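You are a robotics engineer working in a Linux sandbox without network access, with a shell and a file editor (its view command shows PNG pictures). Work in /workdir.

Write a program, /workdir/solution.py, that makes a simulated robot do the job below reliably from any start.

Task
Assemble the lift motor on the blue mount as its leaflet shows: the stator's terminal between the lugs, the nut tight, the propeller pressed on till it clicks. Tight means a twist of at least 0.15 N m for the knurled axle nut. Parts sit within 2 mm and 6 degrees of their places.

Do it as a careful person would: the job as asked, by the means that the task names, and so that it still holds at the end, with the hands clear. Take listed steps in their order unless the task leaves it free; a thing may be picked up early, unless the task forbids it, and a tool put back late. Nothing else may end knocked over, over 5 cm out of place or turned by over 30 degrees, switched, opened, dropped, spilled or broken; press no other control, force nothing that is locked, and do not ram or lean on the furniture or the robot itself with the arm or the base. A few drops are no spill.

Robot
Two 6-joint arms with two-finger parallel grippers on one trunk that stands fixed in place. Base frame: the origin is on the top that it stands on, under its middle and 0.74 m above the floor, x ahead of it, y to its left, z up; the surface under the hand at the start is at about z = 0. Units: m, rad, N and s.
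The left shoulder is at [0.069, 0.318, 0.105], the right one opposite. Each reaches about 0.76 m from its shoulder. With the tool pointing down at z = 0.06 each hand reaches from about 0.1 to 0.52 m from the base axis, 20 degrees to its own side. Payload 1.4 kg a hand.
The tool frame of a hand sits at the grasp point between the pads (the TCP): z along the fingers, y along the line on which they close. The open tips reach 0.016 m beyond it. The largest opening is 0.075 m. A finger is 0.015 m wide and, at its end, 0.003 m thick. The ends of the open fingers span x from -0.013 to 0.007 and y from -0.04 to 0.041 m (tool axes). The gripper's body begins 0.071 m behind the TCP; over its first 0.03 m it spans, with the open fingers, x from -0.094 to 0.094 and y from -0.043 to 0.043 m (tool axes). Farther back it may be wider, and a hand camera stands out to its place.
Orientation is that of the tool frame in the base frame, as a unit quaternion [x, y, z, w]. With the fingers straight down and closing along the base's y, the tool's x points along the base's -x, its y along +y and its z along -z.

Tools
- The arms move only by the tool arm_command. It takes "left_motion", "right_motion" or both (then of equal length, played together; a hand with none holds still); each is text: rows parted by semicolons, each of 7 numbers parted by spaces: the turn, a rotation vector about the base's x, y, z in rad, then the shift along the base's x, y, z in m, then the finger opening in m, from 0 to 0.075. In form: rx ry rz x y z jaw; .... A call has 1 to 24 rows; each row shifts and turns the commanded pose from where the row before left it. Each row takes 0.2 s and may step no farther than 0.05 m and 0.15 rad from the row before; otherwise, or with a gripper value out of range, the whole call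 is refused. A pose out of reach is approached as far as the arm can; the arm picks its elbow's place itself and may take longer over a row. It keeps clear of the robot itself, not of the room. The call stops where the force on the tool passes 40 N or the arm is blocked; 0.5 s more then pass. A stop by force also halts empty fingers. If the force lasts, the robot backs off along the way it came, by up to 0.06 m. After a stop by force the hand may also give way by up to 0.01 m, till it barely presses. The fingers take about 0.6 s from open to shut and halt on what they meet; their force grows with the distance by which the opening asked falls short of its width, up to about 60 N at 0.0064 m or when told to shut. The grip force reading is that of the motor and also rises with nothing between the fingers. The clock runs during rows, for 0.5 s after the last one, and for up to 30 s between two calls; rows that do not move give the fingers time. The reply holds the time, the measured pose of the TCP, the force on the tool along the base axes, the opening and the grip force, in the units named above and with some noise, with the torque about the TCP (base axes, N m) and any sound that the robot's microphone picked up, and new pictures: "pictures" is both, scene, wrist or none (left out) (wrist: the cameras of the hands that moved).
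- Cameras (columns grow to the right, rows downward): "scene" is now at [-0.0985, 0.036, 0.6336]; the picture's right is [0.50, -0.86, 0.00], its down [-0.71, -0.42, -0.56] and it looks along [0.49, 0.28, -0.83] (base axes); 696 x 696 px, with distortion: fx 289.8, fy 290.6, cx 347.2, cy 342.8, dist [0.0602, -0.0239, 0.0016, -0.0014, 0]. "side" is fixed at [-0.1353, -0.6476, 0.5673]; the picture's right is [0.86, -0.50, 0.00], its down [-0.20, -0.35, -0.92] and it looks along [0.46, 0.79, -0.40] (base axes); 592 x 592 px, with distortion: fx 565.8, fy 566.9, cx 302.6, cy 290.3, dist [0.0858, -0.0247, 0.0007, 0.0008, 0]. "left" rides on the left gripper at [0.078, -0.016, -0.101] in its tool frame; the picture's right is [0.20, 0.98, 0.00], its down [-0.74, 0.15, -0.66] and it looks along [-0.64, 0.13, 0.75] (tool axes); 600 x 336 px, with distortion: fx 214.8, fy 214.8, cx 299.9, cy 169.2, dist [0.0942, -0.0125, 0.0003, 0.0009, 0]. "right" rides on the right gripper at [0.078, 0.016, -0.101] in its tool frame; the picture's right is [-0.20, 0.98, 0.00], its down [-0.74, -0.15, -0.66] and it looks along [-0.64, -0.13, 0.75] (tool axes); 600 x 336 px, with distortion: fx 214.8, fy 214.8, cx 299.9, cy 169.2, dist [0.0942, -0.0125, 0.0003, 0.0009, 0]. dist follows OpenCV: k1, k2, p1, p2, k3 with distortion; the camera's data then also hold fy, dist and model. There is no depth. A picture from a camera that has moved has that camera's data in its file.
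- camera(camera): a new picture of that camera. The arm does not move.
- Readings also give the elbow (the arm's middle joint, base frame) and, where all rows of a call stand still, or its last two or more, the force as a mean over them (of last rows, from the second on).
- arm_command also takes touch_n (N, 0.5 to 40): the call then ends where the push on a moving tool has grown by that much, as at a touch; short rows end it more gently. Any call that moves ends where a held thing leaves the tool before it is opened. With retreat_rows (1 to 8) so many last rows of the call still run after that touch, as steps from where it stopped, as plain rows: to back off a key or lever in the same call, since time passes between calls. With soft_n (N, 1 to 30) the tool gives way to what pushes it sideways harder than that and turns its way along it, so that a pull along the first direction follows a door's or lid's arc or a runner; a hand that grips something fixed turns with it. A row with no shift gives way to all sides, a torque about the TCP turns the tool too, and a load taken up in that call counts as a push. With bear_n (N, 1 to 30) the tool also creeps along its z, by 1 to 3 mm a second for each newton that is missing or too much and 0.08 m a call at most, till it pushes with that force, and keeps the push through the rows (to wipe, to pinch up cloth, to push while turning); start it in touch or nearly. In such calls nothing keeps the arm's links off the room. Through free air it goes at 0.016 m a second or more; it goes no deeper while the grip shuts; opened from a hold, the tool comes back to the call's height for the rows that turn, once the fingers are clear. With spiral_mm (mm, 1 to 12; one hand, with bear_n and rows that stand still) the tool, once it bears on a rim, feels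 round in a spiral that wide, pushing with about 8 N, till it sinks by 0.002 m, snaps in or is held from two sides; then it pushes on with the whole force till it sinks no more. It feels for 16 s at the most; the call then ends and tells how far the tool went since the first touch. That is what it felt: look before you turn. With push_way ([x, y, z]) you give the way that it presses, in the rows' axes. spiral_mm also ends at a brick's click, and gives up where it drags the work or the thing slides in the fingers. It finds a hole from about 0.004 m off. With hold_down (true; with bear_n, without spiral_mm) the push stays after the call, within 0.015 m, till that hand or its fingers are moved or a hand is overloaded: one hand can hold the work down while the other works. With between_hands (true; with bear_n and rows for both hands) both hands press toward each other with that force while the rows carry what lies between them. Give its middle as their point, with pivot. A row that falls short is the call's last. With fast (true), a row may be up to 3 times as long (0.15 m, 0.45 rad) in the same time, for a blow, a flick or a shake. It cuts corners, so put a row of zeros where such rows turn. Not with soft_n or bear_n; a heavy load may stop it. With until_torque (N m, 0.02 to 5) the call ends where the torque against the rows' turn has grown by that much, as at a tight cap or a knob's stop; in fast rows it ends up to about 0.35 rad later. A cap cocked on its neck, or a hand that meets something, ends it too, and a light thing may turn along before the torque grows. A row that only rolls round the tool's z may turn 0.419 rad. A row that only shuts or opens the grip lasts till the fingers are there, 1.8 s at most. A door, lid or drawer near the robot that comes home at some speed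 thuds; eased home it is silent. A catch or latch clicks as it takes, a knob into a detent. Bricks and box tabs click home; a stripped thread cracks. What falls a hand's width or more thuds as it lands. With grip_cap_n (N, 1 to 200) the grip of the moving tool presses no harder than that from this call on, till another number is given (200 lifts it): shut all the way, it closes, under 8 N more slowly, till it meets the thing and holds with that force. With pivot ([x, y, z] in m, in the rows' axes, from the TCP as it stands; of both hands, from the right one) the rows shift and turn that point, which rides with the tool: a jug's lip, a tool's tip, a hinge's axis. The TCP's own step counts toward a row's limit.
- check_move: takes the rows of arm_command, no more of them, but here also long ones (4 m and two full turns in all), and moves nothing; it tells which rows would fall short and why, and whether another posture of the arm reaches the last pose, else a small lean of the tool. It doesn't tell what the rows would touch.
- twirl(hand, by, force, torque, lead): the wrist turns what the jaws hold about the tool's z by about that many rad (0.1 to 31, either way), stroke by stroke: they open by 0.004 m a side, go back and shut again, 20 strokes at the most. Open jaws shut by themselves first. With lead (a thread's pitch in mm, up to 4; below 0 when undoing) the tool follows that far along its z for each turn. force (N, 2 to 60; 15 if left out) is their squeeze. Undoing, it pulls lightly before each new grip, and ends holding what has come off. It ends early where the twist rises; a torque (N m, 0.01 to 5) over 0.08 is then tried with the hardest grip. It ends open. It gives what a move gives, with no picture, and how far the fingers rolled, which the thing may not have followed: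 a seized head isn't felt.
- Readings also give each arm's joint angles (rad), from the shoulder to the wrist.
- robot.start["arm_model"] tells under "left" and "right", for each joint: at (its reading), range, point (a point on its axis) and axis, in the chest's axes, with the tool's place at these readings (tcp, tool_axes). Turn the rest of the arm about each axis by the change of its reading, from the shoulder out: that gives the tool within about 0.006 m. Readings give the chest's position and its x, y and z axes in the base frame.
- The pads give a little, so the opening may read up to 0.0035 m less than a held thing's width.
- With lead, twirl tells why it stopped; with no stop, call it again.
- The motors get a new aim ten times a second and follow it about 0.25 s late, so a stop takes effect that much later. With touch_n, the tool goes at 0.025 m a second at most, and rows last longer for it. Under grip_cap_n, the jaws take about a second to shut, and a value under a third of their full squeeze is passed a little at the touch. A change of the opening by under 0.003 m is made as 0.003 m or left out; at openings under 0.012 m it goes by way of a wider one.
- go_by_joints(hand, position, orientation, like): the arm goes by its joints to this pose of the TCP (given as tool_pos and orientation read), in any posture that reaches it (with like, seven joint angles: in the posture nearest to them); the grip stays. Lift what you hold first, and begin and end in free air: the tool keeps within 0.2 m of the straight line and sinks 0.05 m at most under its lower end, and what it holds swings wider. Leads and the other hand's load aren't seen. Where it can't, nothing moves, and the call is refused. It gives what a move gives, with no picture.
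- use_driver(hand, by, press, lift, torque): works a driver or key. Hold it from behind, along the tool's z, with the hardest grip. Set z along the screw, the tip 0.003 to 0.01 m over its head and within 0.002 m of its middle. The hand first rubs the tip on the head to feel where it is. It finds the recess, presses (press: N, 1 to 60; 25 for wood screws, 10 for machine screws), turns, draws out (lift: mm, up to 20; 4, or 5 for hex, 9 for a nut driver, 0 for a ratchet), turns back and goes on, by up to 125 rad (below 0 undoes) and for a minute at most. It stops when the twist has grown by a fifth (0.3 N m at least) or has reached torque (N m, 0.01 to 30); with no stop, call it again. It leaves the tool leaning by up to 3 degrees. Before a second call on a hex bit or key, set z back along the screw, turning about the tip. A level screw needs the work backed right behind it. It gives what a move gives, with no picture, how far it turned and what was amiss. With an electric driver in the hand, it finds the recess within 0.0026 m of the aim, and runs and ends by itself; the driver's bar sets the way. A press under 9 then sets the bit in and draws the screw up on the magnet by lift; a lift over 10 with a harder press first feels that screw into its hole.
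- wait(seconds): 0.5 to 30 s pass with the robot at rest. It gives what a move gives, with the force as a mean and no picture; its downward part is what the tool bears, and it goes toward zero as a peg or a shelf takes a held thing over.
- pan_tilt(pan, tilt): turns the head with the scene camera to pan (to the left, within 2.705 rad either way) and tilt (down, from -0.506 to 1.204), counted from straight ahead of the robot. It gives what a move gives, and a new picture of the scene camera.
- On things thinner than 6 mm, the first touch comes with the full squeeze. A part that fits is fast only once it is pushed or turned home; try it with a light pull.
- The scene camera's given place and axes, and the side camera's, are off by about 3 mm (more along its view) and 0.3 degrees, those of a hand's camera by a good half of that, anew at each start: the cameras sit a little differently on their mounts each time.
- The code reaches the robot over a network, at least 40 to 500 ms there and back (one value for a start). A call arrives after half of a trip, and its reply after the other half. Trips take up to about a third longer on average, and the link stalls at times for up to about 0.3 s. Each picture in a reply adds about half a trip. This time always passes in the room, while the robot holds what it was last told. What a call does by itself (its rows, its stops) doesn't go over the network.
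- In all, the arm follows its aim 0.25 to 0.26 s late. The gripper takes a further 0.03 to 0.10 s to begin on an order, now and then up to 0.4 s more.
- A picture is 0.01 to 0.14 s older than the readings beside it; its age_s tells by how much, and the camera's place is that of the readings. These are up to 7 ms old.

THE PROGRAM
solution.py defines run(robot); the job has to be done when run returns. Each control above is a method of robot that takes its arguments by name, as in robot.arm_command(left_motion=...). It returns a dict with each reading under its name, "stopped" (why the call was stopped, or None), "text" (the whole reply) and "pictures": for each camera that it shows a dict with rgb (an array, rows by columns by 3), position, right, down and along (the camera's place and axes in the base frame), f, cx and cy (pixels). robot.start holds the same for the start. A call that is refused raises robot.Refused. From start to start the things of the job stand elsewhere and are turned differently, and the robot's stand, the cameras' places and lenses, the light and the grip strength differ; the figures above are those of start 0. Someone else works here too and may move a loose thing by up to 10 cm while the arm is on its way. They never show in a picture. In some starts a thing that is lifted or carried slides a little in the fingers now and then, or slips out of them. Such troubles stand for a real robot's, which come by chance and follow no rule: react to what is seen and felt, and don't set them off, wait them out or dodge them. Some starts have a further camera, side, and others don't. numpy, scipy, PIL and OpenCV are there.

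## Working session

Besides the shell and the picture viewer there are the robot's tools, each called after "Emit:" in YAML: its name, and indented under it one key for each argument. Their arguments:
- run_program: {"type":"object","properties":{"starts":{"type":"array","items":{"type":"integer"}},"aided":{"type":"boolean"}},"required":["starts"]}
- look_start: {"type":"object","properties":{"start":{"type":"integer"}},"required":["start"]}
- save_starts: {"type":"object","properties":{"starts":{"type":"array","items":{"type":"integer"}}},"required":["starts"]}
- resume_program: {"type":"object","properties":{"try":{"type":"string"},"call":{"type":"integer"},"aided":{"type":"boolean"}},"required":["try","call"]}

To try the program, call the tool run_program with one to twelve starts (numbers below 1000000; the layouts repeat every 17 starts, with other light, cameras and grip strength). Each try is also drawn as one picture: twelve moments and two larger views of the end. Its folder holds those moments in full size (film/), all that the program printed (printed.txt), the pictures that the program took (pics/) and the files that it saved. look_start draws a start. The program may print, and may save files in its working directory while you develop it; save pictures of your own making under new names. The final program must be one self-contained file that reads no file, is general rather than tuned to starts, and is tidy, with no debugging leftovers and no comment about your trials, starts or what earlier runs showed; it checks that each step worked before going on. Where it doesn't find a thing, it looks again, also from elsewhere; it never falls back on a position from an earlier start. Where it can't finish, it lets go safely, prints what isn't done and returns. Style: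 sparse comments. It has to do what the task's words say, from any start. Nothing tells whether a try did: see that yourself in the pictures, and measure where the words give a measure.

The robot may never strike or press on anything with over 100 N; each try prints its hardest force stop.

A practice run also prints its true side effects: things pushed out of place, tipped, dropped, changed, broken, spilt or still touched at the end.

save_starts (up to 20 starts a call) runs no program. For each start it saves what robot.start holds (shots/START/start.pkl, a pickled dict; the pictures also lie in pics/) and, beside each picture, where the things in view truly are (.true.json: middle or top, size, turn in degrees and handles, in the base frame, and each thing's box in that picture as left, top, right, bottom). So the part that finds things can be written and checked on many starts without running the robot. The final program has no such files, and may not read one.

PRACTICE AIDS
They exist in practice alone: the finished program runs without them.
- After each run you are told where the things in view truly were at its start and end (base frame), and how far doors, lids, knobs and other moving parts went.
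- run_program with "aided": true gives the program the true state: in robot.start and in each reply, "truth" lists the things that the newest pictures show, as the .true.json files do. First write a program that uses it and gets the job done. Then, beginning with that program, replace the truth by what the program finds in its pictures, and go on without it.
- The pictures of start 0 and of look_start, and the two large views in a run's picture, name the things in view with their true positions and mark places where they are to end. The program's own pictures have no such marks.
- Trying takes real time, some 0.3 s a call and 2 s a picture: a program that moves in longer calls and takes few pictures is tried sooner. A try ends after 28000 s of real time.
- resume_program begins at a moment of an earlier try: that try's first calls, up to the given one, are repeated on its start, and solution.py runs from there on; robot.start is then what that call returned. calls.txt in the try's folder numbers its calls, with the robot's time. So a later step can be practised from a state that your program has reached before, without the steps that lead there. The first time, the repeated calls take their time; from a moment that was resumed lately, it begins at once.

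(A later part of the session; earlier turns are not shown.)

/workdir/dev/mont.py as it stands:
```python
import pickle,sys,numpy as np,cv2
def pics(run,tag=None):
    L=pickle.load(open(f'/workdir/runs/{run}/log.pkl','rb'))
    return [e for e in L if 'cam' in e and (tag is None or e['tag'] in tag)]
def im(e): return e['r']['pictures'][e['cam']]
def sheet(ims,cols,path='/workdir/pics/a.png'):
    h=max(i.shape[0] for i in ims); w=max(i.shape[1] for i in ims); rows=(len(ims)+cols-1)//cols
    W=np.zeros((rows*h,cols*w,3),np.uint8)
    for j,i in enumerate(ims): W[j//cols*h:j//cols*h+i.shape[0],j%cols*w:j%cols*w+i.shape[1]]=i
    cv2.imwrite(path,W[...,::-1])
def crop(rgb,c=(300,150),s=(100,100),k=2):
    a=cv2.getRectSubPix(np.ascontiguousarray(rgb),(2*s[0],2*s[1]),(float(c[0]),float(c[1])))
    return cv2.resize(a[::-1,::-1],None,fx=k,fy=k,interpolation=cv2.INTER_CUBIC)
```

```bash
cd /workdir; wc -l dev/p*.py; cat dev/p8_job.py
```

```text
  176 dev/p1_core.py
  221 dev/p2_arm.py
  150 dev/p3_vis.py
   29 dev/p4_cal.py
  178 dev/p5_part.py
  103 dev/p6_spot.py
  133 dev/p6b_fall.py
  174 dev/p7_plan.py
  761 dev/p8_job.py
   13 dev/plot.py
 1938 total


class Job:
    PARKED = {"left": 0.95, "right": -0.35}

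    def __init__(self, robot):
        self.robot = robot
        self.arms = self.left, self.right = Arm(robot, "left"), Arm(robot, "right")
        reach = np.min([norm(BENCH - arm.base[:2], axis=-1) for arm in self.arms], 0)
        self.allowed = (reach > 0.08) & (reach < 0.56) & (BENCH[..., 0] > 0.03)
        self.arm, self.mount = self.left, None
        self.done, self.things, self.pegs = [], {}, []
        self.bench, self.before, self.fallen = np.full((*BENCH.shape[:2], 3), np.nan, np.float32), {}, set()
        self.held = self.taken = self.heading = self.last_seen = None
        self.felt = False
        self.tries, self.random = 0, np.random.default_rng(0)

    @property
    def step(self):
        return STEPS[len(self.done)]

    @property
    def stack_top(self):
        return max([Mount.TIP] + [step.top for step in self.done])

    @property
    def unsure(self):
        """Whether only a touch can tell how deep the held part sits in the fingers."""
        return self.step.shape is NUT and not self.felt

    @property
    def clicked(self):
        return self.step.shape is PROPELLER and any(arm.sounds & {"snap", "click"} for arm in self.arms)

    # Moving

    def check_hold(self):
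        if self.held and self.arm.gap < 2 * self.step.shape.radius - 0.007:
            self.last_seen, self.held = self.held.moved(*self.arm.pose()), None
            self.fallen.add(self.step.shape)
            raise Mishap("it slipped out of the fingers")

    def move(self, arm, p, R, **options):
        smooth = arm.move(p, R, **options)
        self.check_hold()
        if norm(arm.pose()[0] - p) > (0.03 if smooth else 0.012) and options.get("rest", 1):
            raise Mishap(f"something held up the {arm.side} arm")

    def foot(self):
        """The middle of the held part's underside, in tool axes."""
        return self.held.top - self.held.axis * self.step.shape.height

    def cruising_height(self, arm):
        if self.held and arm is self.arm:
            return self.stack_top + 0.016 + max(self.foot()[2], 0.014)
        return self.stack_top + 0.045

    def rise(self, arm):
        p, R = arm.pose()
        if p[2] < self.cruising_height(arm) - 0.007:
            self.move(arm, np.r_[p[:2], self.cruising_height(arm)], R, step=0.015)

    def travel(self, arm, p, R):
        """Up, across and down."""
        height = self.cruising_height(arm)
        if norm((arm.pose()[0] - p)[:2]) > 0.02:
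            self.rise(arm)
            if p[2] < height - 0.007:
                self.move(arm, np.r_[p[:2], height], R)
        self.move(arm, p, R, rest=2)

    def park(self, arm, angle=None):
        angle = self.PARKED[arm.side] if angle is None else angle
        if arm is self.left:
            # A wall stands to the left of the work.
            room = max(self.robot.start["left_tool_pos"][1], self.mount.centre[1] + 0.42 if self.mount else 0)
            angle = min(angle, np.arcsin(np.clip((room - arm.base[1]) / 0.27, 0, 1)))
        p = arm.base + flat(angle) * 0.27 + UP * 0.15
        if norm(arm.pose()[0] - p) > 0.03:
            self.travel(arm, p, attitude(angle, 0.08))

    def clear_away(self):
        for arm in self.arms:
            self.park(arm)

    def use(self, arm):
        self.park(self.right if arm is self.left else self.left)
        self.arm = arm
        if not arm.sightings:
            self.calibrate(arm)

    def planner(self, arm, target):
        obstacles = self.pegs + spot_neighbours(self.bench)
        for shape in {step.shape for step in STEPS[len(self.done) + 1:]}:
            for place in self.things.get(shape, []):
                obstacles += footprint(shape, place)
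        obstacles = [one for one in obstacles if norm(one[:2] - target.top[:2]) > 0.015]
        return Planner(arm, self.mount, self.done, obstacles, lambda: 0.4 * self.tries * self.random.random())

    # Looking

    def hide_stack(self, view):
        ring = flat(np.linspace(0, 6, 16))
        for step in self.done:
            rim = self.mount.centre + ring * (step.shape.radius + 0.002)
            view.hide(np.r_[rim + UP * step.seat, rim + UP * step.top])
        return view

    def scene(self):
        view = View(self.robot.camera(camera="scene")["pictures"]["scene"])
        cube = np.array([(x, y, z) for x in (-1, 1) for y in (-1, 1) for z in (-1, 1)]) * 0.028
        for arm in self.arms:
            p, R, axes, joints = arm.chain.links(arm.q)
            view.hide(p + hand_points(arm.gap) @ R.T)
            for one, other in zip(joints, joints[1:]):
                view.hide(np.r_[one + cube, other + cube])
            # The forearm rises from the elbow on a wide bracket.
            crest = np.cross(axes[2], joints[3] - joints[2]) * 0.25
            elbow = joints[2] + 1.3 * cube
            view.hide(np.r_[elbow, elbow + crest * np.sign(crest[2]), joints[3] + cube])
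        self.bench = bench_colours(self.hide_stack(view), self.bench)
        for step in STEPS[len(self.done) + 1:]:
            places = [place for score, place in spot(view, step.shape, self.allowed) if score > step.score]
            if places:
                self.things[step.shape] = places
        return view

    def overviews(self):
        """Pictures of the bench, each with less in the way or from somewhere else."""
        yield self.scene()
        self.clear_away()
        yield self.scene()
        self.park(self.left, -0.6)
        yield self.scene()
        self.park(self.left)
        for pan in (-0.2, 0.45):
            self.robot.pan_tilt(pan=pan, tilt=1.0)
            yield self.scene()
        for arm, angles in ((self.left, (0.9, 0.1, -0.7)), (self.right, (0.9, 0.2))):
            for angle in angles:
                self.park(self.right if arm is self.left else self.left)
                self.park(arm, angle)
                yield self.hide_stack(arm.look())

    def find_mount(self):
        best = 0.55
        for count, view in enumerate(self.overviews()):
            score, mount = spot_mount(view, self.allowed)
            note("mount", score, mount and mount.centre, mount and mount.yaw)
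            if score > best:
                best, self.mount = score, mount
            if best > 0.78 or self.mount and count > 1:
                offsets = BENCH - self.mount.centre[:2]
                self.allowed &= (norm(offsets, axis=-1) < 0.42) & (offsets[..., 0] < 0.19)
                return
        raise Trouble("the blue mount isn't in sight")

    def calibrate(self, arm):
        """Learn the arm's errors from views of the mount."""
        outward, views = arm.outward(self.mount.centre), []
        arm.jaw = OPEN
        for roll, pitch in ((0, 0.05), (1.2, 0.1), (-1.2, 0.1), (0, 0.3), (0.6, 0.15), (-0.6, 0.15)):
            p = self.mount.centre + flat(outward + roll) * 0.015 + UP * (self.stack_top + 0.052)
            self.travel(arm, p, attitude(outward + roll, pitch))
            views.append(arm.look())
            if len(views) < 4:
                continue
            seat_camera(arm, views)
            arm.sightings, arm.errors = [], np.zeros(12)
            for view in views:
                doubt = (0.005, 0.02) if arm.sightings else (0.015, 0.08)
                if self.mount.track(arm.mask(view), *doubt):
                    arm.learn(view, self.mount.tip, view.weight)
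            note("cal", arm.side, [v.support for v in views], arm.errors, arm.lens_shift)
            if len(arm.sightings) >= 4:
                return
        if len(arm.sightings) < 2:
            arm.sightings = []
            raise Mishap(f"the {arm.side} hand's camera doesn't make out the mount")

    def sight(self):
        """A hand view whose pose is measured against the mount."""
        view = self.arm.look()
        if not (self.mount.track(view, 0.004, 0.015) or self.mount.track(self.arm.mask(view), 0.01, 0.05)):
            raise Mishap("the mount isn't in sight")
        return view

    def by_reach(self, point):
        able = [arm for arm in self.arms if norm(self.mount.centre - arm.base) < 0.53]
        if not able:
            raise Trouble("the mount is out of reach")
        return sorted(able, key=lambda arm: norm(point - arm.base))

    def hover(self, guess, rolls):
        """A hand view of a place from a safe height, or None if it is out of reach."""
        arm = self.by_reach(guess.top)[0]
        pose = self.planner(arm, guess).vantage(guess.top, self.stack_top + 0.045, rolls)
        if pose is None:
            return None
        self.use(arm)
        arm.jaw = OPEN
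        self.travel(arm, *pose)
        return self.hide_stack(arm.look())

    def rolled(self, view):
        """Two more views of the same place, with the wrist rolled either way."""
        for roll in (0.8, -0.8):
            q = np.r_[view.q[:5], np.clip(view.q[5] + roll, -1.9, 1.9)]
            self.arm.follow(np.linspace(self.arm.q, q, 13)[1:], rest=2)
            yield self.hide_stack(self.arm.look())

    def inspect(self, guess):
        """Look for the part round a place. After a fall it can lie at any height, so the guess itself comes first."""
        step = self.step
        for rolls in (ROLLS[::2], np.array([1.0, 1.4]), np.array([-1.0, -1.4])):
            view = self.hover(guess, rolls)
            if view is None:
                continue
            near = self.allowed & (norm(BENCH - guess.top[:2], axis=-1) < 0.16)
            places = [(1, guess)] * (step.shape in self.fallen) + spot(view, step.shape, near)[:3]
            for score, place in places:
                found, share = step.shape.locate(view, place, 0.006, 12)
                note("inspect", score, share, found.top, found.way, true(step.shape, found))
                if score > step.score - 0.1 and share > step.share * 0.8:
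                    break
            else:
                # A glint can spoil one view of it.
                if places and places[0][0] > step.score - 0.12:
                    continue
                return None
            if step.shape is NUT:
                return self.triangulate(view, found)
            if step.shape is not STATOR or found.way is not None:
                return found
            guess = found
        return None

    def triangulate(self, view, found):
        """The nut's outline hardly tells its distance: cross several lines of sight."""
        lines = [(view.t, found.top)]
        for other in self.rolled(view):
            seen, share = NUT.locate(other, found, 0.003, 14)
            if share > self.step.share * 0.8:
                lines.append((other.t, seen.top))
        if len(lines) < 2:
            return None
        across = [np.eye(3) - np.outer(top - eye, top - eye) / norm(top - eye) ** 2 for eye, top in lines]
        top = np.linalg.solve(sum(across), sum(part @ eye for part, (eye, _) in zip(across, lines)))
        note("tri", len(lines), top)
        return Place(top) if norm(top - found.top) < 0.022 else None

    def changes(self):
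        return novelty(self.before[self.step.shape], self.bench, self.step.shape) * self.allowed

    def guesses(self, untried):
        """Where the part may be: the likely places of each overview, and the doubtful ones last."""
        step, doubtful, last = self.step, [], self.last_seen
        if step.shape in self.fallen:
            self.clear_away()
        elif last:
            yield last
        for view in self.overviews():
            if step.shape in self.fallen:
                changes = spot_changes(self.changes(), last.top if last else self.mount.centre)
                yield from itertools.islice(filter(untried, changes), 2)
                yield from [last] if last else []
            for score, place in spot(view, step.shape, self.allowed):
                if score > step.score:
                    yield place
                elif score > step.score - 0.14:
                    doubtful.append((score, place))
        yield from [place for _, place in sorted(doubtful, key=lambda pair: -pair[0])[:8]]

    def find(self):
        def untried(place):
            return all(norm(place.top[:2] - other[:2]) > 0.02 for other in tried)

        tried = spot_neighbours(self.bench)
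        for guess in filter(untried, self.guesses(untried)):
            tried.append(guess.top)
            if self.step.shape in self.fallen:
                guess = self.stand_up(guess)
            found = guess and self.inspect(guess)
            if found:
                return found
        raise Mishap("it isn't in sight")

    def over_axle(self, place):
        return norm((place.top - self.mount.centre)[:2]) < 0.006

    def on_axle(self, view, guess):
        """The part as it sits on the axle, or None."""
        shape, best = self.step.shape, (None, self.step.share * 0.6)
        if self.step.top < Mount.TIP:
            rim = self.mount.centre + flat(np.linspace(0, 6, 12)) * 0.0045
            view.hide(np.r_[rim + UP * self.step.top, rim + UP * Mount.TIP])
        for rise in (0, 0.008, 0.018):
            top = self.mount.centre + UP * (guess.top[2] + rise)
            found, share = shape.fit(view, Place(top, UP, guess.way), [0.0003, 0.0003, 0.005], 0.01, 4)
            note("axle", share, found.top - self.mount.centre, found.way, true(shape, found))
            if share > best[1] + 0.1 * bool(best[0]) and norm((found.top - top)[:2]) < 0.002:
                best = (found, share)
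        return best[0]

    def measure(self, guess, reach):
        """The part under the open hand, and the TCP as the same picture has it."""
        step, shape, arm = self.step, self.step.shape, self.arm
        if self.over_axle(guess):
            view = self.sight()
            found = self.on_axle(view, guess)
            if found is None:
                raise Mishap("it isn't on the axle")
            return found, arm.tool(view)[0]
        view = arm.look()
        found, share = shape.locate(view, guess, 0.0003 if shape is NUT else 0.008, reach)
        note("measure", share, found.top, found.axis[:2], found.way, true(shape, found))
        if share < step.share:
            raise Mishap("it isn't where it was")
        return found, arm.pose(view.q)[0]

    def regard(self, view):
        """Bring the held part's place in the fingers up to date."""
        self.check_hold()
        shape, (p, R) = self.step.shape, self.arm.tool(view)
        guess, fits = self.held.moved(p, R), []
        spreads = ([0.002, 0.001, 0.0001 if self.felt else 0.0007], [0.005, 0.002, 0.005])
        if shape.plain:
            spreads = ([0.001, 0.0002 if shape is SPACER else 0.001, 0.0001], [0.001, 0.0005, 0.005])
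        for spread, tilt, reach in zip(spreads, (0.01 if shape.plain else 0.02, 0.15), (3, 14)):
            fits.append(shape.fit(view, guess, R @ np.diag(spread) ** 2 @ R.T, tilt, reach))
< truncated lines 342-457 >
...f, height, slack, aside=0.0):
        """Bring the held part over the axle, allowing for the arc on which the shoulder will lower it."""
        arm, fine = self.arm, slack < 0.001
        for count in range(9):
            foot, error = self.gauge()
            miss = UP * height + flat(arm.outward(self.mount.centre) + np.pi / 2) * aside - foot
            miss[2] *= not -0.0055 < miss[2] < 0.0045
            arc = arm.levers(self.foot_point())[:, 1]
            miss += fine * (arc / arc[2] - UP) * (foot[2] + miss[2] - self.step.entry)
            askew = norm(rotvec(self.upright() @ arm.pose()[1].T) * [1, 1, 1.7 * (self.held.way is not None)])
            if fine and askew > 0.06 and count < 3 or norm(miss[:2]) > 0.006 or abs(miss[2]) > 0.01:
                self.carry(foot + miss - error, step=0.01)
            elif norm(miss) > slack * (1 + count / 10):
                arm.nudge(self.foot_point(), miss)
            else:
                return error
        raise Mishap("it doesn't come to rest over the axle")

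    def sink(self, level, depth):
        """Lower the held part by the shoulder alone to `depth` below `level`. Tells whether it stands on something."""
        arm = self.arm
        start, heights = arm.q, [self.foot_point()[2]]
        for target in level - np.arange(0.003, depth + 0.012, 0.004):
            goal, lever = arm.q.copy(), arm.levers(self.foot_point())[2, 1]
            drop = max(heights[0] - target + lever * (goal[1] - start[1]), 0.001)
            goal[1] -= drop / lever
            arm.follow(np.linspace(arm.q, goal, 3 if heights[1:] else 3 + int(drop / 0.005))[1:], free=False)
            note(" enter", self.foot_point() - self.mount.centre - UP * level, arm.reading("ft_force") / 1000)
            heights.append(self.foot_point()[2])
            if not level - depth < heights[-1] < target + 0.009:
                break
        return abs(heights[-1] - heights[-2]) < 0.002

    def enter(self, error):
        """Lower the part onto its guide. Tells whether that took it."""
        step, arm, start = self.step, self.arm, self.arm.q
        enough = 0.012 if self.unsure else min(0.011 if step.shape.plain else 0.006, 0.7 * (step.entry - step.release))
        stands = self.sink(step.entry - error[2], enough)
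        depth = step.entry - self.gauge()[0][2]
        if depth > enough * 0.7 and not self.unsure:
            return True
        if stands and (step.entry == Mount.TIP or self.tries):
            # It stands on the axle's end, which tells how far from the camera it really is.
            ray = self.held.top - arm.lens_t - arm.lens_shift
            self.held.top += ray * (depth - 0.0007) / (arm.pose()[1] @ ray)[2]
            self.felt = True
        arm.follow([start], rest=2, free=False)
        return False

    def place(self):
        step, arm = self.step, self.arm
        R, clear = self.upright(), self.stack_top + 0.016
        self.travel(arm, self.mount.centre + UP * clear - R @ self.foot(), R)
        error = self.gauge()[1]
        for count in range(5):
            if self.unsure:
                self.enter(self.aim(step.entry + 0.013, 0.0015, aside=0.0055))
            elif not count and step.entry < self.stack_top:
                error = self.aim(clear, 0.003)
            if not count:
                self.carry(UP * (step.entry + 0.0075) - error, step=0.008)
            error = self.aim(step.entry + 0.007, 0.0007)
            if not self.unsure and self.enter(error):
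                break
        else:
            self.felt = False
            raise Mishap("it doesn't go onto the axle")
        for extra in (0, 0.005, 0.01):
            if self.foot_point()[2] + error[2] < step.release + 0.002:
                break
            self.carry(UP * (step.release - extra) - error, step=0.006, free=False)
            note(" lower", self.foot_point() + error - self.mount.centre, arm.reading("ft_force") / 1000)
        if step.shape is PROPELLER:
            self.click()
        self.let_go()

    def click(self):
        arm = self.arm
        for force in (14, 20, 26, 32, 32):
            arm.press(self.foot_point(), force)
            note(" press", self.foot_point() - self.mount.centre, arm.reading("ft_force") / 1000, arm.sounds)
            if force > 20 and not self.clicked:
                # The click can also come as the push eases.
                arm.relax()
            self.check_hold()
            if self.clicked:
                return
        raise Mishap("it doesn't click")

    def release(self):
        arm, opening = self.arm, 2 * self.step.shape.radius + 0.014
        arm.relax()
        arm.grip(opening)
        if arm.gap < opening - 0.005:
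            # The fingers press on something round them: ease off, or it would hold the hand.
            arm.grip(arm.gap - 0.003)

    def let_go(self):
        self.last_seen, self.held = self.held.moved(*self.arm.pose()), None
        self.release()
        p, R = self.arm.pose()
        self.move(self.arm, np.r_[p[:2], max(self.stack_top, self.last_seen.top[2]) + 0.04], R, step=0.012)

    def put_back(self):
        """Set the held part down where it was taken, or beside its peg."""
        taken, self.heading = self.taken
        foot = taken.top - UP * self.step.shape.height
        if self.step.shape in (BEARING, SPACER):
            foot += flat(bearing_of(self.mount.centre - foot)) * 0.025
        R = attitude(self.heading, 0)
        R = tilted(R @ self.held.axis).T @ R
        self.travel(self.arm, foot + UP * 0.008 - R @ self.foot(), R)
        self.sink(foot[2], 0.02)
        self.let_go()

    def turn_over(self, middle, axis, way):
        """Take a part that has tipped over, turn it toward upright and set it down. Returns roughly where."""
        step, arm = self.step, self.arm
        self.scene()
        plan = self.planner(arm, Place(middle)).overturn(step, middle, axis, way, free_room(self.bench))
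        if plan is None:
            raise Mishap("it lies out of reach")
        (p, R), (spot, turned) = plan
        arm.jaw = step.opening - 0.011 * (step.shape is PROPELLER)
        self.travel(arm, p - R[:, 2] * 0.015 + UP * 0.022, R)
        # The arm's errors are different when the hand leans far.
        view = arm.look()
        score, seen, _ = match_pose([view], step.shape, middle, [axis], 0.018)
        if score > 0.7 * step.likeness:
            ray = (middle - view.t) / norm(middle - view.t)
            p = p + np.cross(ray, np.cross(seen - middle, ray))
        note("again", score, p - plan[0][0])
        arm.move(p, R, step=0.008, rest=2, free=False)
        note("reach", arm.pose()[0] - p, (arm.look(), true(step.shape, Place(middle)))[1], middle)
        arm.relax()
        arm.grip(0)
        note("grip", arm.gap)
        if arm.gap < 1.4 * step.shape.radius:
            raise Mishap("the fingers didn't close on it")
        self.move(arm, p + UP * 0.025, R, step=0.008, rest=0)
        height = self.cruising_height(arm) + max(step.shape.radius - 0.015, 0)
        self.move(arm, np.r_[p[:2], height], attitude(heading_of(R), 0.1))
        self.move(arm, np.r_[spot[:2], height], attitude(heading_of(turned), 0))
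        self.move(arm, spot + UP * 0.035, turned)
        self.last_seen = Place(spot)
        note("carried", arm.gap, (arm.look(), true(step.shape, Place(spot)))[1])
        if arm.gap < step.shape.radius:
            raise Mishap("it slipped out of the fingers")
        arm.move(spot - UP * 0.007, turned, step=0.006, rest=2, free=False)
        note("down", arm.pose()[0] - spot, arm.reading("ft_force") / 1000)
        self.release()
        self.move(arm, spot + UP * 0.045, turned, step=0.012)
        return self.last_seen

    def stand_up(self, guess):
        """Look at a part that may have tipped over, and turn it till it stands. Returns where, or None."""
        shape = self.step.shape
        change = self.changes()[norm(BENCH - guess.top[:2], axis=-1) < 0.02].max(initial=0)
        note("new", float(change), guess.top)
        for _ in range(7):
            view = self.hover(guess, ROLLS[3:-3:2])
            if view is None:
                return None
            views, on_mount = [view, *self.rolled(view)], norm((guess.top - self.mount.centre)[:2]) < 0.06
            poses = [how_it_lies(views, shape, np.r_[guess.top[:2], z]) for z in (0.016, 0.04)[:1 + on_mount]]
            score, middle, axis, way = max(poses, key=lambda pose: pose[0])
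            note("lies", score, middle, np.degrees(np.arccos(np.clip(axis[2], -1, 1))), np.degrees(bearing_of(axis)), true(shape, Place(middle)))
            if score < self.step.likeness or self.over_axle(Place(middle)) and middle[2] < self.step.seat:
                return None
            if shape in REVERSIBLE and axis[2] < 0:
                axis = -axis
            moved, guess = norm((middle - guess.top)[:2]), Place(middle + UP * shape.height / 2, UP, way)
            if moved < 0.024:
                if axis[2] > 0.96:
                    return guess
                if change < (0.1 if shape.radius < 0.015 else 0.03):
                    # What was there before the fall is something else.
                    return None
                guess = self.turn_over(middle, axis, way)
        raise Mishap("it doesn't stay upright")

    def resists(self):
        """Whether the held nut stands a steady twist. The arm's own friction can end a stroke too."""
        for _ in range(3):
            p, R = self.arm.pose()
            self.arm.move(p, rot(-0.08 * UP) @ R, twist=0.025, rest=3, free=False)
            note(" twist", self.arm.reading("moment")[2], rotvec(self.arm.pose()[1] @ R.T)[2])
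            if self.arm.reading("moment")[2] < 0.24:
                return False
        return True

    def tighten(self, nut):
        """Screw the nut down stroke by stroke."""
        step, arm, swing = self.step, self.by_reach(nut.top)[0], 1.1
        self.use(arm)
        R = attitude(arm.outward(nut.top) + swing, 0)
        nut = self.straddle(nut, R)[0]
        for _ in range(36):
            low = nut.top[2] < step.top + 0.003
            arm.grip(0)
            if not self.grips():
                raise Mishap("the fingers didn't close on it")
            p, turned = arm.pose()
            easy = arm.move(p - UP * 0.0005, rot(-2 * swing * UP) @ turned, twist=0.04 if low else 0.13, free=False,
                            until_torque=0.22)
            note("stroke", nut.top - self.mount.centre, arm.q[5], arm.reading("moment")[2], arm.reading("ft_force") / 1000, easy)
            tight = low and not easy and self.resists()
            self.release()
            if tight:
                return self.rise(arm)
            self.move(arm, p, R, rest=2)
            nut = self.settle(nut, R, 0, 0.003)[0]
        raise Mishap("it doesn't come tight")

    def examine(self):
        """The part on the axle, or None if it isn't there."""
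        step, seen = self.step, self.last_seen
        if not seen or norm((seen.top - self.mount.centre)[:2]) > 0.012:
            return None
        arm, sighted = self.arm, False
        above = self.mount.centre + UP * max(self.cruising_height(arm), step.top + 0.04)
        for count, roll in enumerate((0, 0, 0.8, -0.8)):
            if count or norm((arm.pose()[0] - above)[:2]) > 0.02:
                heading = arm.outward(above) + roll
                self.travel(arm, above - flat(arm.outward(above)) * 0.01 * count, attitude(heading, 0.1))
            with suppress(Mishap):
                found, sighted = self.on_axle(self.sight(), Place(UP * step.top, UP, seen.way)), True
                if found:
                    return found
        if not sighted:
            raise Mishap("the mount isn't in sight")
        return None

    def fit(self):
        """Work on the present step, from wherever it was left, until the part is seen in its place."""
        step = self.step
        if self.held and self.tries % 3 == 2:
            self.put_back()
        for _ in range(3):
            if not self.held:
                found = self.examine()
                if found and step.shape is NUT and found.top[2] < step.release + NUT.height + 0.002:
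                    return self.tighten(found)
                if found and (self.clicked if step.shape is PROPELLER else found.top[2] < step.top + 0.003):
                    if found.way is None or abs(self.misturn(found.way)) < 0.08:
                        return
                self.take(found or self.find())
                if self.clicked:
                    self.carry(self.foot_point() - self.mount.centre, free=False)
                    self.let_go()
                    continue
                self.lift()
            self.place()
        raise Mishap("it doesn't sit in its place")

    def recover(self):
        self.arm.relax()
        with suppress(Mishap):
            self.check_hold()
        if self.held and self.clicked:
            self.let_go()
        if not self.held and self.arm.gap < self.step.opening - 0.004:
            self.arm.grip(self.step.opening)
        self.rise(self.arm)

    def assemble(self):
        self.find_mount()
        with suppress(Mishap):
            self.clear_away()
        self.scene()
        for arm in self.by_reach(self.mount.centre):
            with suppress(Mishap):
                self.use(arm)
        for step in STEPS:
            self.last_seen, self.left.sounds, self.right.sounds = None, set(), set()
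            self.before.setdefault(step.shape, self.bench)
            for self.tries in range(10):
                try:
                    note("==", step.shape.name, self.tries)
                    if self.tries > 1:
                        self.fallen.add(step.shape)
                    if self.tries:
                        self.recover()
                    self.fit()
                    break
                except Mishap as mishap:
                    note("MISHAP", mishap)
                    reason = mishap
            else:
                raise Trouble(f"{step.shape.name}: {reason}")
            self.done.append(step)

    def withdraw(self):
        """Leave the hands empty and clear of the work."""
        with suppress(Mishap, self.robot.Refused):
            if self.held:
                self.put_back()
        for arm in self.arms:
            with suppress(Mishap, self.robot.Refused):
                if self.held and arm is self.arm:
                    self.let_go()
                self.park(arm)


def run(robot):
    robot = Spy(robot)  # debug
    job = Job(robot)
    JOB[:] = [job]  # debug
    try:
        job.assemble()
        print("The lift motor is assembled.")
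    except (Trouble, Mishap, robot.Refused) as trouble:
        print(f"Not done: {', '.join(step.shape.name for step in STEPS[len(job.done):])} ({trouble}).")
    finally:  # debug
        dump(robot)  # debug
    job.withdraw()
```

```bash
cd /workdir; sed -n 340,460p dev/p8_job.py
```

```text
    # Handling

    def settle(self, found, R, lift, slack, reach=8):
        """Set the open fingers `lift` above their hold on the part. Returns its place, the TCP and the miss."""
        step, arm, miss = self.step, self.arm, UP
        for count in range(8):
            found, p = self.measure(found, 8 if count else reach)
            self.last_seen = found
            last, miss, ease = miss, step.grasp(found, R) + found.axis * lift - p, min(count, 5)
            note(" miss", miss)
            low, high = (-0.008, 0.008) if lift else (-0.002 - step.depth * ease / 20, 0.002 + ease / 3000)
            if norm(miss[:2]) < slack * (1 + ease / 4) and low < miss[2] < high:
                return found, p, miss
            if norm(miss - last) < 0.3 * norm(last) and miss[2] < 0.001 and not self.over_axle(found):
                # The fingertips stand on something.
                if miss[2] < -0.006:
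                    break
                arm.nudge(arm.pose()[0], miss * [1, 1, 0] + UP * 0.004)
            elif norm(miss) > 0.007:
                self.move(arm, arm.pose()[0] + miss, R, step=0.01, rest=2)
            else:
                arm.nudge(arm.pose()[0], miss)
        self.pegs += [[*(p + R @ finger[0])[:2], 0.003, p[2] - 0.008] for finger in fingers(arm.gap)]
        raise Mishap("the fingers don't get round it")

    def straddle(self, guess, R):
        """Bring the open fingers down round the part. Returns its place, also in tool axes."""
        step, arm = self.step, self.arm
        arm.jaw, lift = step.opening, step.depth + 0.012
        self.travel(arm, step.grasp(guess, R) + guess.axis * lift, R)
        found, _, miss = self.settle(guess, R, lift, 0.003, 18)
        R = tilted(found.axis) @ tilted(guess.axis).T @ R
        self.move(arm, arm.pose()[0] + miss - found.axis * lift, R, step=0.01, rest=2)
        found, p, _ = self.settle(found, R, 0, 0.0015)
        return found, found.within(p, arm.pose()[1])

    def grips(self):
        return abs(self.arm.gap - 2 * self.step.shape.radius + 0.0015) < 0.0027

    def take(self, found):
        step, shape = self.step, self.step.shape
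        self.last_seen = found
        for arm in self.by_reach(found.top):
            plan = self.planner(arm, found).transfer(step, found)
            if plan:
                break
        else:
            raise Mishap("neither hand reaches it")
        self.use(arm)
        R, self.heading = plan
        found, held = self.straddle(found, R)
        arm.grip(0)
        note("grip", arm.gap)
        if not self.grips():
            raise Mishap("the fingers didn't close on it")
        held.top[1] = arm.middle
        self.held, self.felt = held, self.over_axle(found)
        if not self.over_axle(found):
            self.taken = found, heading_of(R)
        if shape in (BEARING, SPACER):
            self.pegs.append([*found.top[:2], 0.007, 0.024])
        self.regard(arm.look())

    def lift(self):
        arm, found = self.arm, self.last_seen
        if self.step.shape in (BEARING, SPACER):
            # Pulled straight off its peg, it can take the light board along.
            arm.twist_off(0.012)
        p, R = arm.pose()
        if self.step.shape is PROPELLER and not self.over_axle(found):
            # A blade may lie under the mount's flange.
            offset = (found.top - self.mount.centre) * [1, 1, 0]
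            away = offset - found.way * np.clip(offset @ found.way, -0.14, 0.14)
            if norm(away) < 0.06:
                p = p + UP * 0.006
                self.move(arm, p, R, step=0.004)
                p = p + away * (0.068 / norm(away) - 1)
                self.move(arm, p, R, step=0.01)
        self.move(arm, p + UP * 0.02, R, step=0.007, rest=0)

    def upright(self):
        """The tool's axes that hold the part upright and turned as the leaflet shows."""
        R = attitude(self.heading, 0)
        R = tilted(R @ self.held.axis).T @ R
        return R if self.held.way is None else rot(UP * self.misturn(R @ self.held.way)) @ R

    def misturn(self, way):
        return wrap(self.mount.yaw + np.pi - bearing_of(way), np.pi if self.step.shape is PROPELLER else 2 * np.pi)

    def gauge(self):
        """The held part's foot from the mount's middle, and how far the arm's own figure for it is off."""
        view = self.sight()
        self.regard(view)
        p, R = self.arm.tool(view)
        foot = p + R @ self.foot()
        note(" foot", view.support, foot - self.mount.centre, (R @ self.held.axis)[:2], true(self.step.shape, Place(foot)))
        return foot - self.mount.centre, foot - self.foot_point()

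    def foot_point(self):
        p, R = self.arm.pose()
        return p + R @ self.foot()

    def carry(self, foot, **options):
        R = self.upright()
        self.move(self.arm, self.mount.centre + foot - R @ self.foot(), R, rest=2, **options)

    def aim(self, height, slack, aside=0.0):
        """Bring the held part over the axle, allowing for the arc on which the shoulder will lower it."""
        arm, fine = self.arm, slack < 0.001
        for count in range(9):
            foot, error = self.gauge()
            miss = UP * height + flat(arm.outward(self.mount.centre) + np.pi / 2) * aside - foot
            miss[2] *= not -0.0055 < miss[2] < 0.0045
            arc = arm.levers(self.foot_point())[:, 1]
            miss += fine * (arc / arc[2] - UP) * (foot[2] + miss[2] - self.step.entry)
            askew = norm(rotvec(self.upright() @ arm.pose()[1].T) * [1, 1, 1.7 * (self.held.way is not None)])
            if fine and askew > 0.06 and count < 3 or norm(miss[:2]) > 0.006 or abs(miss[2]) > 0.01:
                self.carry(foot + miss - error, step=0.01)
            elif norm(miss) > slack * (1 + count / 10):
                arm.nudge(self.foot_point(), miss)
            else:
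```

```bash
cd /workdir; cat dev/p1_core.py dev/p2_arm.py
```

```text
"""Assemble the lift motor: bearing, spacer, bearing, stator, bell, nut, propeller."""
import functools
import itertools
import re
from contextlib import suppress

import cv2
import numpy as np
from scipy.ndimage import map_coordinates, uniform_filter1d
from scipy.optimize import least_squares
from scipy.spatial.transform import Rotation

UP = np.array([0.0, 0.0, 1.0])
DOWN = np.diag([-1.0, 1.0, -1.0])
OPEN = 0.075
norm = np.linalg.norm
# A finger's corners in tool axes, with y counted outward from its pad.
FINGER = np.array([(x, y, z) for z, back, thick in ((0.0165, -0.004, 0.003), (-0.015, -0.022, 0.010),
                                                    (-0.04, -0.05, 0.021), (-0.054, -0.092, 0.027),
                                                    (-0.075, -0.092, 0.027))
                   for x in (0.0075, back) for y in (0, thick)])
# The underside of the gripper's body, and the camera.
HAND = np.array([(x, y, -0.071) for x in np.linspace(-0.094, 0.02, 5) for y in (-0.043, 0, 0.043)]
                + [(x, y, z) for x, z in ((0.06, -0.09), (0.094, -0.085), (0.11, -0.105)) for y in (-0.035, 0, 0.035)])


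class Mishap(Exception):
    """Something went wrong that is worth another try."""


class Trouble(Exception):
    """The job can't go on."""


def rot(vector):
    return cv2.Rodrigues(np.asarray(vector, float))[0]


def rotvec(matrix):
    return Rotation.from_matrix(matrix).as_rotvec()


def wrap(angle, period=2 * np.pi):
    return (angle + period / 2) % period - period / 2


def flat(angle):
    return np.stack([np.cos(angle), np.sin(angle), 0 * angle], -1)


def bearing_of(vector):
    return np.arctan2(vector[1], vector[0])


def attitude(heading, pitch):
    """Tool axes: the camera faces `heading` and the fingers lean that way by `pitch`."""
    return rot(heading * UP) @ rot([0, -pitch, 0]) @ DOWN


def heading_of(R):
    return bearing_of(np.cross(R[:, 1], UP))


def tilted(axis):
    """The least turn that takes the vertical to this axis."""
    return rot(np.cross(UP, axis) / np.sinc(np.arccos(min(axis[2], 1.0)) / np.pi))


def fingers(gap):
    return [(FINGER + [0, gap / 2, 0]) * [1, side, 1] for side in (1, -1)]


def hand_points(gap):
    return np.concatenate([HAND] + [np.linspace(finger[:-4], finger[4:], 4).reshape(-1, 3) for finger in fingers(gap)])


def sample(image, uv):
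    if image.ndim == 3:
        return np.stack([sample(layer, uv) for layer in np.moveaxis(image, 2, 0)], -1)
    return map_coordinates(image, [uv[..., 1], uv[..., 0]], order=1, mode="nearest")


def blur(image, sigma):
    return cv2.GaussianBlur(image, (0, 0), sigma)


class Chain:
    """Kinematics of one arm."""

    def __init__(self, start, side):
        model = start["arm_model"][side]
        self.used = [i for i, axis in enumerate(model["axis"]) if norm(axis) > 0.5]
        chest = np.array(start["chest position"])
        self.at = np.array(model["at"])[self.used]
        self.limits = np.array(model["range"])[self.used]
        self.points = np.array(model["point"])[self.used] + chest
        axes = np.array(model["axis"])[self.used]
        self.axes = axes / norm(axes, axis=1)[:, None]
        self.tcp = np.array(model["tcp"]) + chest
        self.tool = Rotation.from_matrix(np.array(model["tool_axes"]).T).as_matrix()

    def links(self, q):
        R, t, axes, points = np.eye(3), np.zeros(3), [], []
        for axis, point, angle in zip(self.axes, self.points, q - self.at):
            axes.append(R @ axis)
            points.append(R @ point + t)
            R = R @ rot(axis * angle)
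            t = points[-1] - R @ point
        return R @ self.tcp + t, R @ self.tool, np.array(axes), np.array(points)

    def pose(self, q):
        return self.links(q)[:2]

    def jacobian(self, q, point=None):
        p, _, axes, points = self.links(q)
        return np.vstack([np.cross(axes, (p if point is None else point) - points).T, axes.T])

    def solve(self, p, R, q):
        for _ in range(30):
            here, turned, axes, points = self.links(q)
            miss = np.r_[p - here, rotvec(R @ turned.T)]
            if np.abs(miss).max() < 3e-5:
                return q
            J = np.vstack([np.cross(axes, here - points).T, axes.T])
            step = np.linalg.solve(J.T @ J + 1e-5 * np.eye(6), J.T @ miss)
            q = q + step * min(1.0, 0.5 / np.abs(step).max())
        return None

    def loads(self, q):
        """Rough gravity torque on each joint, in N m."""
        p, _, axes, points = self.links(q)
        masses = [(2, 1.4, (points[1] + points[2]) / 2), (3, 1.0, (points[2] + 2 * points[3]) / 3),
                  (5, 0.9, (points[5] + p) / 2 + (points[5] - p) * 0.4)]
        torque = np.zeros(6)
        for n, mass, centre in masses:
            torque[:n] += (np.cross(centre - points[:n], -9.81 * mass * UP) * axes[:n]).sum(1)
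        return torque


class View:
    """A picture and the camera that took it."""

    def __init__(self, picture):
        self.rgb = picture["rgb"]
        self.t = np.array(picture["position"], float)
        axes = np.array([picture["right"], picture["down"], picture["along"]]).T
        self.R = Rotation.from_matrix(axes).as_matrix()
        self.K = np.array([[picture["f"], 0, picture["cx"]],
                           [0, picture.get("fy", picture["f"]), picture["cy"]], [0, 0, 1]])
        self.dist = np.array(picture.get("dist", np.zeros(5)), float)
        self.hidden = np.zeros(self.rgb.shape[:2], np.float32)
        self.cache = {}

    def project(self, points):
        local = (np.asarray(points) - self.t) @ self.R
        depth = np.maximum(local[..., 2], 1e-3)
        x, y = local[..., 0] / depth, local[..., 1] / depth
        r2 = np.minimum(x * x + y * y, 3.0)
        k1, k2, p1, p2, k3 = self.dist
        gain = 1 + r2 * (k1 + r2 * (k2 + r2 * k3))
        u = x * gain + 2 * p1 * x * y + p2 * (r2 + 2 * x * x)
        v = y * gain + p1 * (r2 + 2 * y * y) + 2 * p2 * x * y
        return np.stack([u * self.K[0, 0] + self.K[0, 2], v * self.K[1, 1] + self.K[1, 2]], -1)

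    def rays(self, uv):
        plain = cv2.undistortPoints(np.array(uv, float).reshape(-1, 1, 2), self.K, self.dist).reshape(-1, 2)
        return np.c_[plain, np.ones(len(plain))] @ self.R.T

    def shows(self, uv, margin=4):
        height, width = self.rgb.shape[:2]
        return ((uv[..., 0] > margin) & (uv[..., 0] < width - 1 - margin) & (uv[..., 1] > margin)
                & (uv[..., 1] < height - 1 - margin) & (sample(self.hidden, uv) < 0.5))

    def hide(self, points):
        """Mark the outline of a convex body as hiding what lies behind it."""
        cv2.fillConvexPoly(self.hidden, cv2.convexHull(self.project(points).round().astype(np.int32)), 1.0)


class Arm:
    """One arm. Poses are true ones: the readings plus errors learnt from views of the mount."""
    # Six joint offsets, the sag of three joints under load, and a shift of the whole arm.
    ERROR_SPREAD = np.array([0.04] * 6 + [0.002, 0.003, 0.008] + [0.004, 0.004, 0.001])
    STIFFNESS = np.array([80, 80, 80, 10, 10, 10])
    # The offset of the commanded pose, each joint's bias, and the share by which its friction is off.
    DRIVE_SPREAD = np.repeat([0.002, 0.004, 0.003, 0.15], [3, 3, 6, 6])
    DRIVE_DRIFT = np.repeat([0.0002, 0, 0.0007, 0.003], [3, 3, 6, 6])
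    SCATTER = np.array([0.004, 0.006, 0.007, 0.005, 0.004, 0.008])

    def __init__(self, robot, side):
        self.robot, self.side = robot, side
        self.chain = Chain(robot.start, side)
        self.base = self.chain.points[0] * [1, 1, 0]
        self.read(robot.start)
        self.jaw = OPEN
        self.command = self.q
        self.bias, self.friction = np.zeros(6), np.ones(6)
        self.doubt = np.diag(self.DRIVE_SPREAD ** 2)
        self.errors = np.zeros(12)
        self.sightings = []
        self.lens_shift = np.zeros(3)
        self.middle = 0.0
        self.sounds = set()
        view = View(robot.start["pictures"][side])
        self.lens_R = self.chain.tool.T @ view.R
        self.lens_t = self.chain.tool.T @ (view.t - self.reading("tool_pos"))
        self.lens_readings = [self.lens_t]

    def reading(self, name):
        return np.array(self.reply[f"{self.side}_{name}"])

    def read(self, reply):
        self.reply = reply
        self.q = self.reading("joint angles")[self.chain.used]

    @property
    def gap(self):
        return float(self.reading("finger_gap"))

    def bent(self, q):
        return q + self.errors[:6] + np.r_[0, self.errors[6:9], 0, 0] * self.chain.loads(q)

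    def pose(self, q=None):
        p, R = self.chain.pose(self.bent(self.q if q is None else q))
        return p + self.errors[9:], R

    def eye(self, q=None):
        p, R = self.pose(q)
        return p + R @ (self.lens_t + self.lens_shift), R @ self.lens_R

    def tool(self, view):
        """The tool's pose that goes with a view's."""
        R = view.R @ self.lens_R.T
        return view.t - R @ (self.lens_t + self.lens_shift), R

    def learn(self, view, point, weight):
        """Fit the errors to one more view. `weight` tells how well its pose is known, taken about `point`."""
        self.sightings.append((view.q, view.t, view.R, point, weight))

        def residuals(errors):
            self.errors, misses = errors, []
            for q, t, R, pivot, weight in self.sightings:
                eye, axes = self.eye(q)
                turn = axes @ R.T
                misses.append(weight @ np.r_[eye + turn @ (pivot - t) - pivot, rotvec(turn)])
            return np.concatenate(misses)

        self.errors = refine(residuals, self.errors, np.zeros(12), self.ERROR_SPREAD, 1.0, robust=False)[0]

    def outward(self, p):
        return bearing_of(p - self.base)

    def solve(self, p, R, seed=None):
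        """Motor angles for a true pose, or None if it is out of reach."""
        if seed is None:
            seed = self.chain.at.copy()
            seed[0] += self.chain.axes[0, 2] * wrap(self.outward(p) - self.outward(self.chain.tcp))
            seed[5] = self.chain.axes[5, 2] * wrap(heading_of(R) - self.outward(p))
        true = self.chain.solve(p - self.errors[9:], R, seed)
        if true is None:
            return None
        q = true - (self.bent(true) - true)
        return q if self.slack(q) > 0 else None

    def slack(self, q):
        low, high = self.chain.limits.T
        return min((q - low).min() - 0.05, (high - q).min() - 0.05, q[2] - 0.25)

    def lean(self, p, R, seed=None):
        """Like solve, but lets the fingers lean outward as far as it takes."""
        axis = np.cross(flat(self.outward(p)), UP)
        for angle in np.arange(0, 1.0, 0.04):
            q = self.solve(p, rot(axis * angle) @ R, seed)
            if q is not None:
                return q
        raise Mishap(f"the {self.side} arm can't reach {p.round(3)}")

    def band(self, q):
        """How far each joint trails its command through friction."""
        shoulder = 0.004 + 0.0025 * abs(self.chain.loads(q)[1])
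        return self.friction * [0.005, shoulder, 0.017, 0.012, 0.0098, 0.012]

    def adapt(self, lead, moved):
        """Kalman filter on where the joints that moved have come to rest."""
        to_joints, trail = np.linalg.inv(self.chain.jacobian(self.q)), lead * self.band(self.q)
        H = np.c_[to_joints, np.eye(6), np.diag(trail)][moved]
        gain = self.doubt @ H.T @ np.linalg.inv(H @ self.doubt @ H.T + np.diag(self.SCATTER[moved] ** 2))
        change = gain @ np.clip(self.command - self.q - self.bias - trail, -0.025, 0.025)[moved]
        self.doubt += np.diag(self.DRIVE_DRIFT ** 2) - gain @ H @ self.doubt
        self.command = self.command - to_joints @ change[:6]
        self.bias += change[6:12]
        self.friction *= 1 + change[12:]

    def send(self, commands, **options):
        rows = []
        p0, R0 = self.chain.pose(self.command)
        for command in commands:
            p1, R1 = self.chain.pose(command)
            turn, shift = rotvec(R1 @ R0.T), p1 - p0
            n = int(max(norm(turn) / 0.148, norm(shift) / 0.049)) + 1
            rows += [" ".join(f"{v:.6f}" for v in [*turn / n, *shift / n, self.jaw])] * n
            p0, R0 = p1, R1
        for i in range(0, len(rows), 24):
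            self.read(self.robot.arm_command(**{self.side + "_motion": "; ".join(rows[i:i + 24])}, **options))
            self.sounds.update(re.findall("[a-z]+", str(self.reply.get("heard"))))
            if self.reply["stopped"] or "out of reach" in self.reply["text"]:
                self.command = self.q
                self.doubt[:6] = self.doubt[:, :6] = 0
                self.doubt[:6, :6] = np.diag(self.DRIVE_SPREAD[:6] ** 2)
                return False
        self.command = commands[-1]
        return True

    def follow(self, path, rest=1, free=True, **options):
        """Run through motor angles, leading each joint by its friction."""
        start = last = self.q
        lead = np.clip((self.command - start - self.bias) / self.band(start), -1, 1)
        commands = []
        for q in path:
            lead = np.where(np.abs(q - last) > 4e-4, np.sign(q - last), lead * 0.5)
            commands.append(q + self.bias + lead * self.band(q))
            last = q
        done = self.send(commands + commands[-1:] * rest, **options)
        if done and free and rest and np.abs(last - self.q).max() < 0.05:
            self.adapt(lead, (np.abs(lead) == 1) & (lead * (self.q - start) > -0.002))
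        return done

    def line(self, p, R, step, twist):
        """Motor angles along a path that is straight unless it has to curve round the arm's base."""
        p0, R0 = self.pose()
        a0, a1 = self.outward(p0), self.outward(p)
        r0, r1 = norm((p0 - self.base)[:2]), norm((p - self.base)[:2])
        rolls, tilts = [], []
        for angle, axes in ((a0, R0), (a1, R)):
            heading = heading_of(axes)
            rolls.append(wrap(heading - angle))
            tilts.append(rotvec(rot(-heading * UP) @ axes @ DOWN))
        swing = wrap(a1 - a0)
        length = norm([swing * (r0 + r1) / 2, r1 - r0, p[2] - p0[2]])
        turn = abs(swing + rolls[1] - rolls[0]) + norm(tilts[1] - tilts[0])
        n = int(max(length / step, turn / twist)) + 1
        path, q = [], self.q
        for s in np.arange(1, n + 1) / n:
            angle, shares = a0 + s * swing, np.array([1 - s, s])
            chord = np.sinc(swing / np.pi) / (shares * np.sinc(shares * swing / np.pi) / [r0, r1]).sum()
            point = self.base + flat(angle) * max(chord, min(r0, r1, 0.22)) + UP * (p0[2] + s * (p[2] - p0[2]))
            heading = angle + rolls[0] + s * (rolls[1] - rolls[0])
            q = self.lean(point, rot(heading * UP) @ rot(tilts[0] + s * (tilts[1] - tilts[0])) @ DOWN, q)
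            path.append(q)
        return path

    def move(self, p, R, step=0.03, twist=0.13, **options):
        return self.follow(self.line(np.asarray(p, float), R, step, twist), **options)

    def levers(self, point):
        """How far a point of the tool moves for each joint's turn."""
        return self.chain.jacobian(self.bent(self.q), point - self.errors[9:])[:3]

    def nudge(self, point, shift):
        """Shift a point of the tool a little, with few joints: the wrist's are the finest."""
        q, joints = self.q.copy(), [3, 4] if abs(shift[2]) < 0.002 else [1, 3, 4]
        q[joints] += np.linalg.solve(self.levers(point)[:len(joints), joints], shift[:len(joints)])
        return self.follow([q], rest=2)

    def twist_off(self, rise):
        """Rise while turning to and fro, so that the held part comes loose from what it sits on."""
        (p, R), path, swing = self.pose(), [self.q], min(0.2, 1.98 - abs(self.q[5]))
        for s in np.arange(1, 31) / 30:
            path.append(self.lean(p + UP * rise * s, rot(UP * swing * np.sin(6 * np.pi * s)) @ R, path[-1]))
        return self.follow(path[1:], free=False)

    def press(self, point, force):
        """Push straight down at a point of the tool."""
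        give = -self.levers(point)[2] / self.STIFFNESS
        return self.follow([self.q + give * f for f in np.linspace(max(force - 6, 1), force, 3)], rest=2, free=False)

    def relax(self):
        self.send([self.q + self.bias] * 2)

    def grip(self, opening):
        self.jaw = float(np.clip(opening, 0, OPEN))
        self.send([self.command] * 2)

    def look(self):
        view = View(self.robot.camera(camera=self.side)["pictures"][self.side])
        p, R = self.chain.pose(self.q)
        self.lens_readings.append(R.T @ (view.t - p))
        R = view.R @ self.lens_R.T
        self.q = view.q = self.chain.solve(view.t - R @ np.median(self.lens_readings, axis=0), R, self.q)
        return self.mask(view)

    def mask(self, view):
        view.t, view.R = self.lens_t + self.lens_shift, self.lens_R
        palm = np.array([(x, y, z) for x in (0.01, -0.05) for y in (-0.045, 0.045) for z in (-0.06, -0.1)])
        for body in fingers(self.gap) + [palm]:
            view.hide(np.maximum(body, [-0.045, -1, -1]))
        view.t, view.R = self.eye(view.q)
        return view
```

```bash
cd /workdir; cat dev/dbg.py dev/lib.py
```

```text
import pickle
np.set_printoptions(precision=4, suppress=True, linewidth=170)
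LOG, TAG, JOB = [], [''], []
class Spy:
    def __init__(s, robot): s.r = robot; s.start = robot.start; s.Refused = robot.Refused
    def __getattr__(s, name):
        f = getattr(s.r, name)
        def call(**kw):
            import sys
            fr = fr0 = sys._getframe(1); names = []
            while fr is not None and len(names) < 9: names.append(fr.f_code.co_name); fr = fr.f_back
            r = f(**kw)
            cmd = fr0.f_locals.get('commands') if name == 'arm_command' else None
            j = JOB[0] if JOB else None
            e = dict(call=name, kw=kw, r=r, tag=(STEPS[min(len(j.done), 6)].shape.name + ':' + '<'.join(n for n in names if n not in ('look', 'send', 'follow', 'move', 'run', 'assemble', 'fit'))) if j else TAG[0])
            if cmd is not None: e['cmd'] = np.array(cmd); e['side'] = fr0.f_locals['self'].side; e['goal'] = fr0.f_back.f_locals.get('last')
            if name == 'camera':
                e['cam'] = kw['camera']
                for a in j.arms if j else []:
                    if a.side == kw['camera']: e['cal'] = (a.errors.copy(), a.lens_shift.copy())
            if j and j.mount: e['mount'] = (j.mount.centre, j.mount.yaw)
            if j: e['held'] = j.held and (j.held.top.copy(), j.held.axis.copy()); e['done'] = len(j.done)
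            if j:
                pl = lambda p: p and (p.top.copy(), p.axis.copy(), p.way)
                e['state'] = dict(arms=[dict(errors=a.errors.copy(), sightings=list(a.sightings), bias=a.bias.copy(), friction=a.friction.copy(), lens_readings=list(a.lens_readings[-15:]), lens_shift=a.lens_shift.copy(), middle=a.middle) for a in j.arms], arm=j.arm.side, pegs=list(j.pegs), held=pl(j.held), last_seen=pl(j.last_seen), heading=j.heading, felt=j.felt, taken=j.taken and (pl(j.taken[0]), j.taken[1]))
            LOG.append(e)
            x = [l for l in r['text'].split('\n') if not l.startswith(('left_', 'right_', 'clock', 'chest', 'head', 'left joints', 'right joints', 'stops so', 'taken', 'fingers rolled', 'strokes'))]
            if x: OUT.append('   ! %d %s %s' % (len(LOG), name, x))
            return r
        return call
OUT = []
def dump(robot):
    pickle.dump([dict(call='start', r=robot.start)] + LOG, open('log.pkl', 'wb')); open('notes.txt', 'w').write('\n'.join(OUT) + '\n')
    print('calls', len(LOG), 'clock', [e['r']['clock'] for e in LOG if 'clock' in e['r']][-1:], [l[:90] for l in OUT if 'MISHAP' in l or '!' in l and 'snap' not in l and 'torque grew' not in l][:12])
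def truth(r, name): return [t for t in r.get('truth', []) if name in t['name'] and 'leaf' not in t['name']]
def true(shape, place):
    T = truth([e for e in LOG if 'cam' in e][-1]['r'], {'bearing': 'ball', 'bell': 'rotor bell'}.get(shape.name, shape.name))
    if not T: return ''
    t = min(T, key=lambda t: norm(np.array(t['centre']) - place.top))
    return 'T(%d %d z%d-%d t%s y%s)' % (*[round(v * 1000) for v in t['centre'][:2] + t['foot_top_z']], t['tilt'], t['yaw'])
def note(*a):
    def f(v):
        if isinstance(v, np.ndarray): return '[' + ' '.join('%.1f' % x for x in v * 1000) + ']'
        if isinstance(v, (float, np.floating)): return '%.3f' % v
        return str(v)
    OUT.append('%d ' % len(LOG) + ' '.join(f(v) for v in a))
import pickle,sys,time
exec(''.join(open('/workdir/dev/'+f).read() for f in sorted(__import__('os').listdir('/workdir/dev')) if f.startswith('p') and f[1].isdigit()))
from mont import sheet,crop
np.set_printoptions(precision=3, suppress=True, linewidth=190)
def load(run): return pickle.load(open(f'/workdir/runs/{run}/log.pkl','rb'))
class Fake:
    def __init__(s,start): s.start=start
def views(L,tags=None,cams=('left','right')):
    arms={s:Arm(Fake(L[0]['r']),s) for s in ('left','right')}; out=[]
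    for i,e in enumerate(L):
        if 'left_joint angles' in e['r']:
            for a in arms.values(): a.read(e['r'])
        if e.get('cam') in cams and (tags is None or any(e['tag'].startswith(t) for t in tags)):
            v=View(e['r']['pictures'][e['cam']]); v.side=e['cam']; v.tag=e['tag']; v.i=i; v.e=e
            if v.side in arms:
                A=arms[v.side]; tR=v.R@A.lens_R.T; v.q=A.chain.solve(v.t-tR@A.lens_t,tR,A.q); v.gap=A.gap; v.A=A; cal=e.get('cal')
            if v.side in arms:
                if cal: A.errors,A.lens_shift=cal
                A.mask(v)
            out.append(v)
    return arms,out
def draw(v,pts,c=None,s=(90,90),k=2,cols=((255,255,0),(255,0,255),(0,255,0),(255,128,0))):
    c=np.array((300,120) if c is None else c,float); I=np.ascontiguousarray(crop(v.rgb,c,s,k))
    for P,col in zip(pts,cols):
        for u in np.reshape(P,(-1,2)):
            w=(c-u+np.array(s))*k-0.5
            if np.abs(w).max()<5000: cv2.circle(I,(int(w[0]*16),int(w[1]*16)),10,col,-1,cv2.LINE_AA,4)
    return I
```

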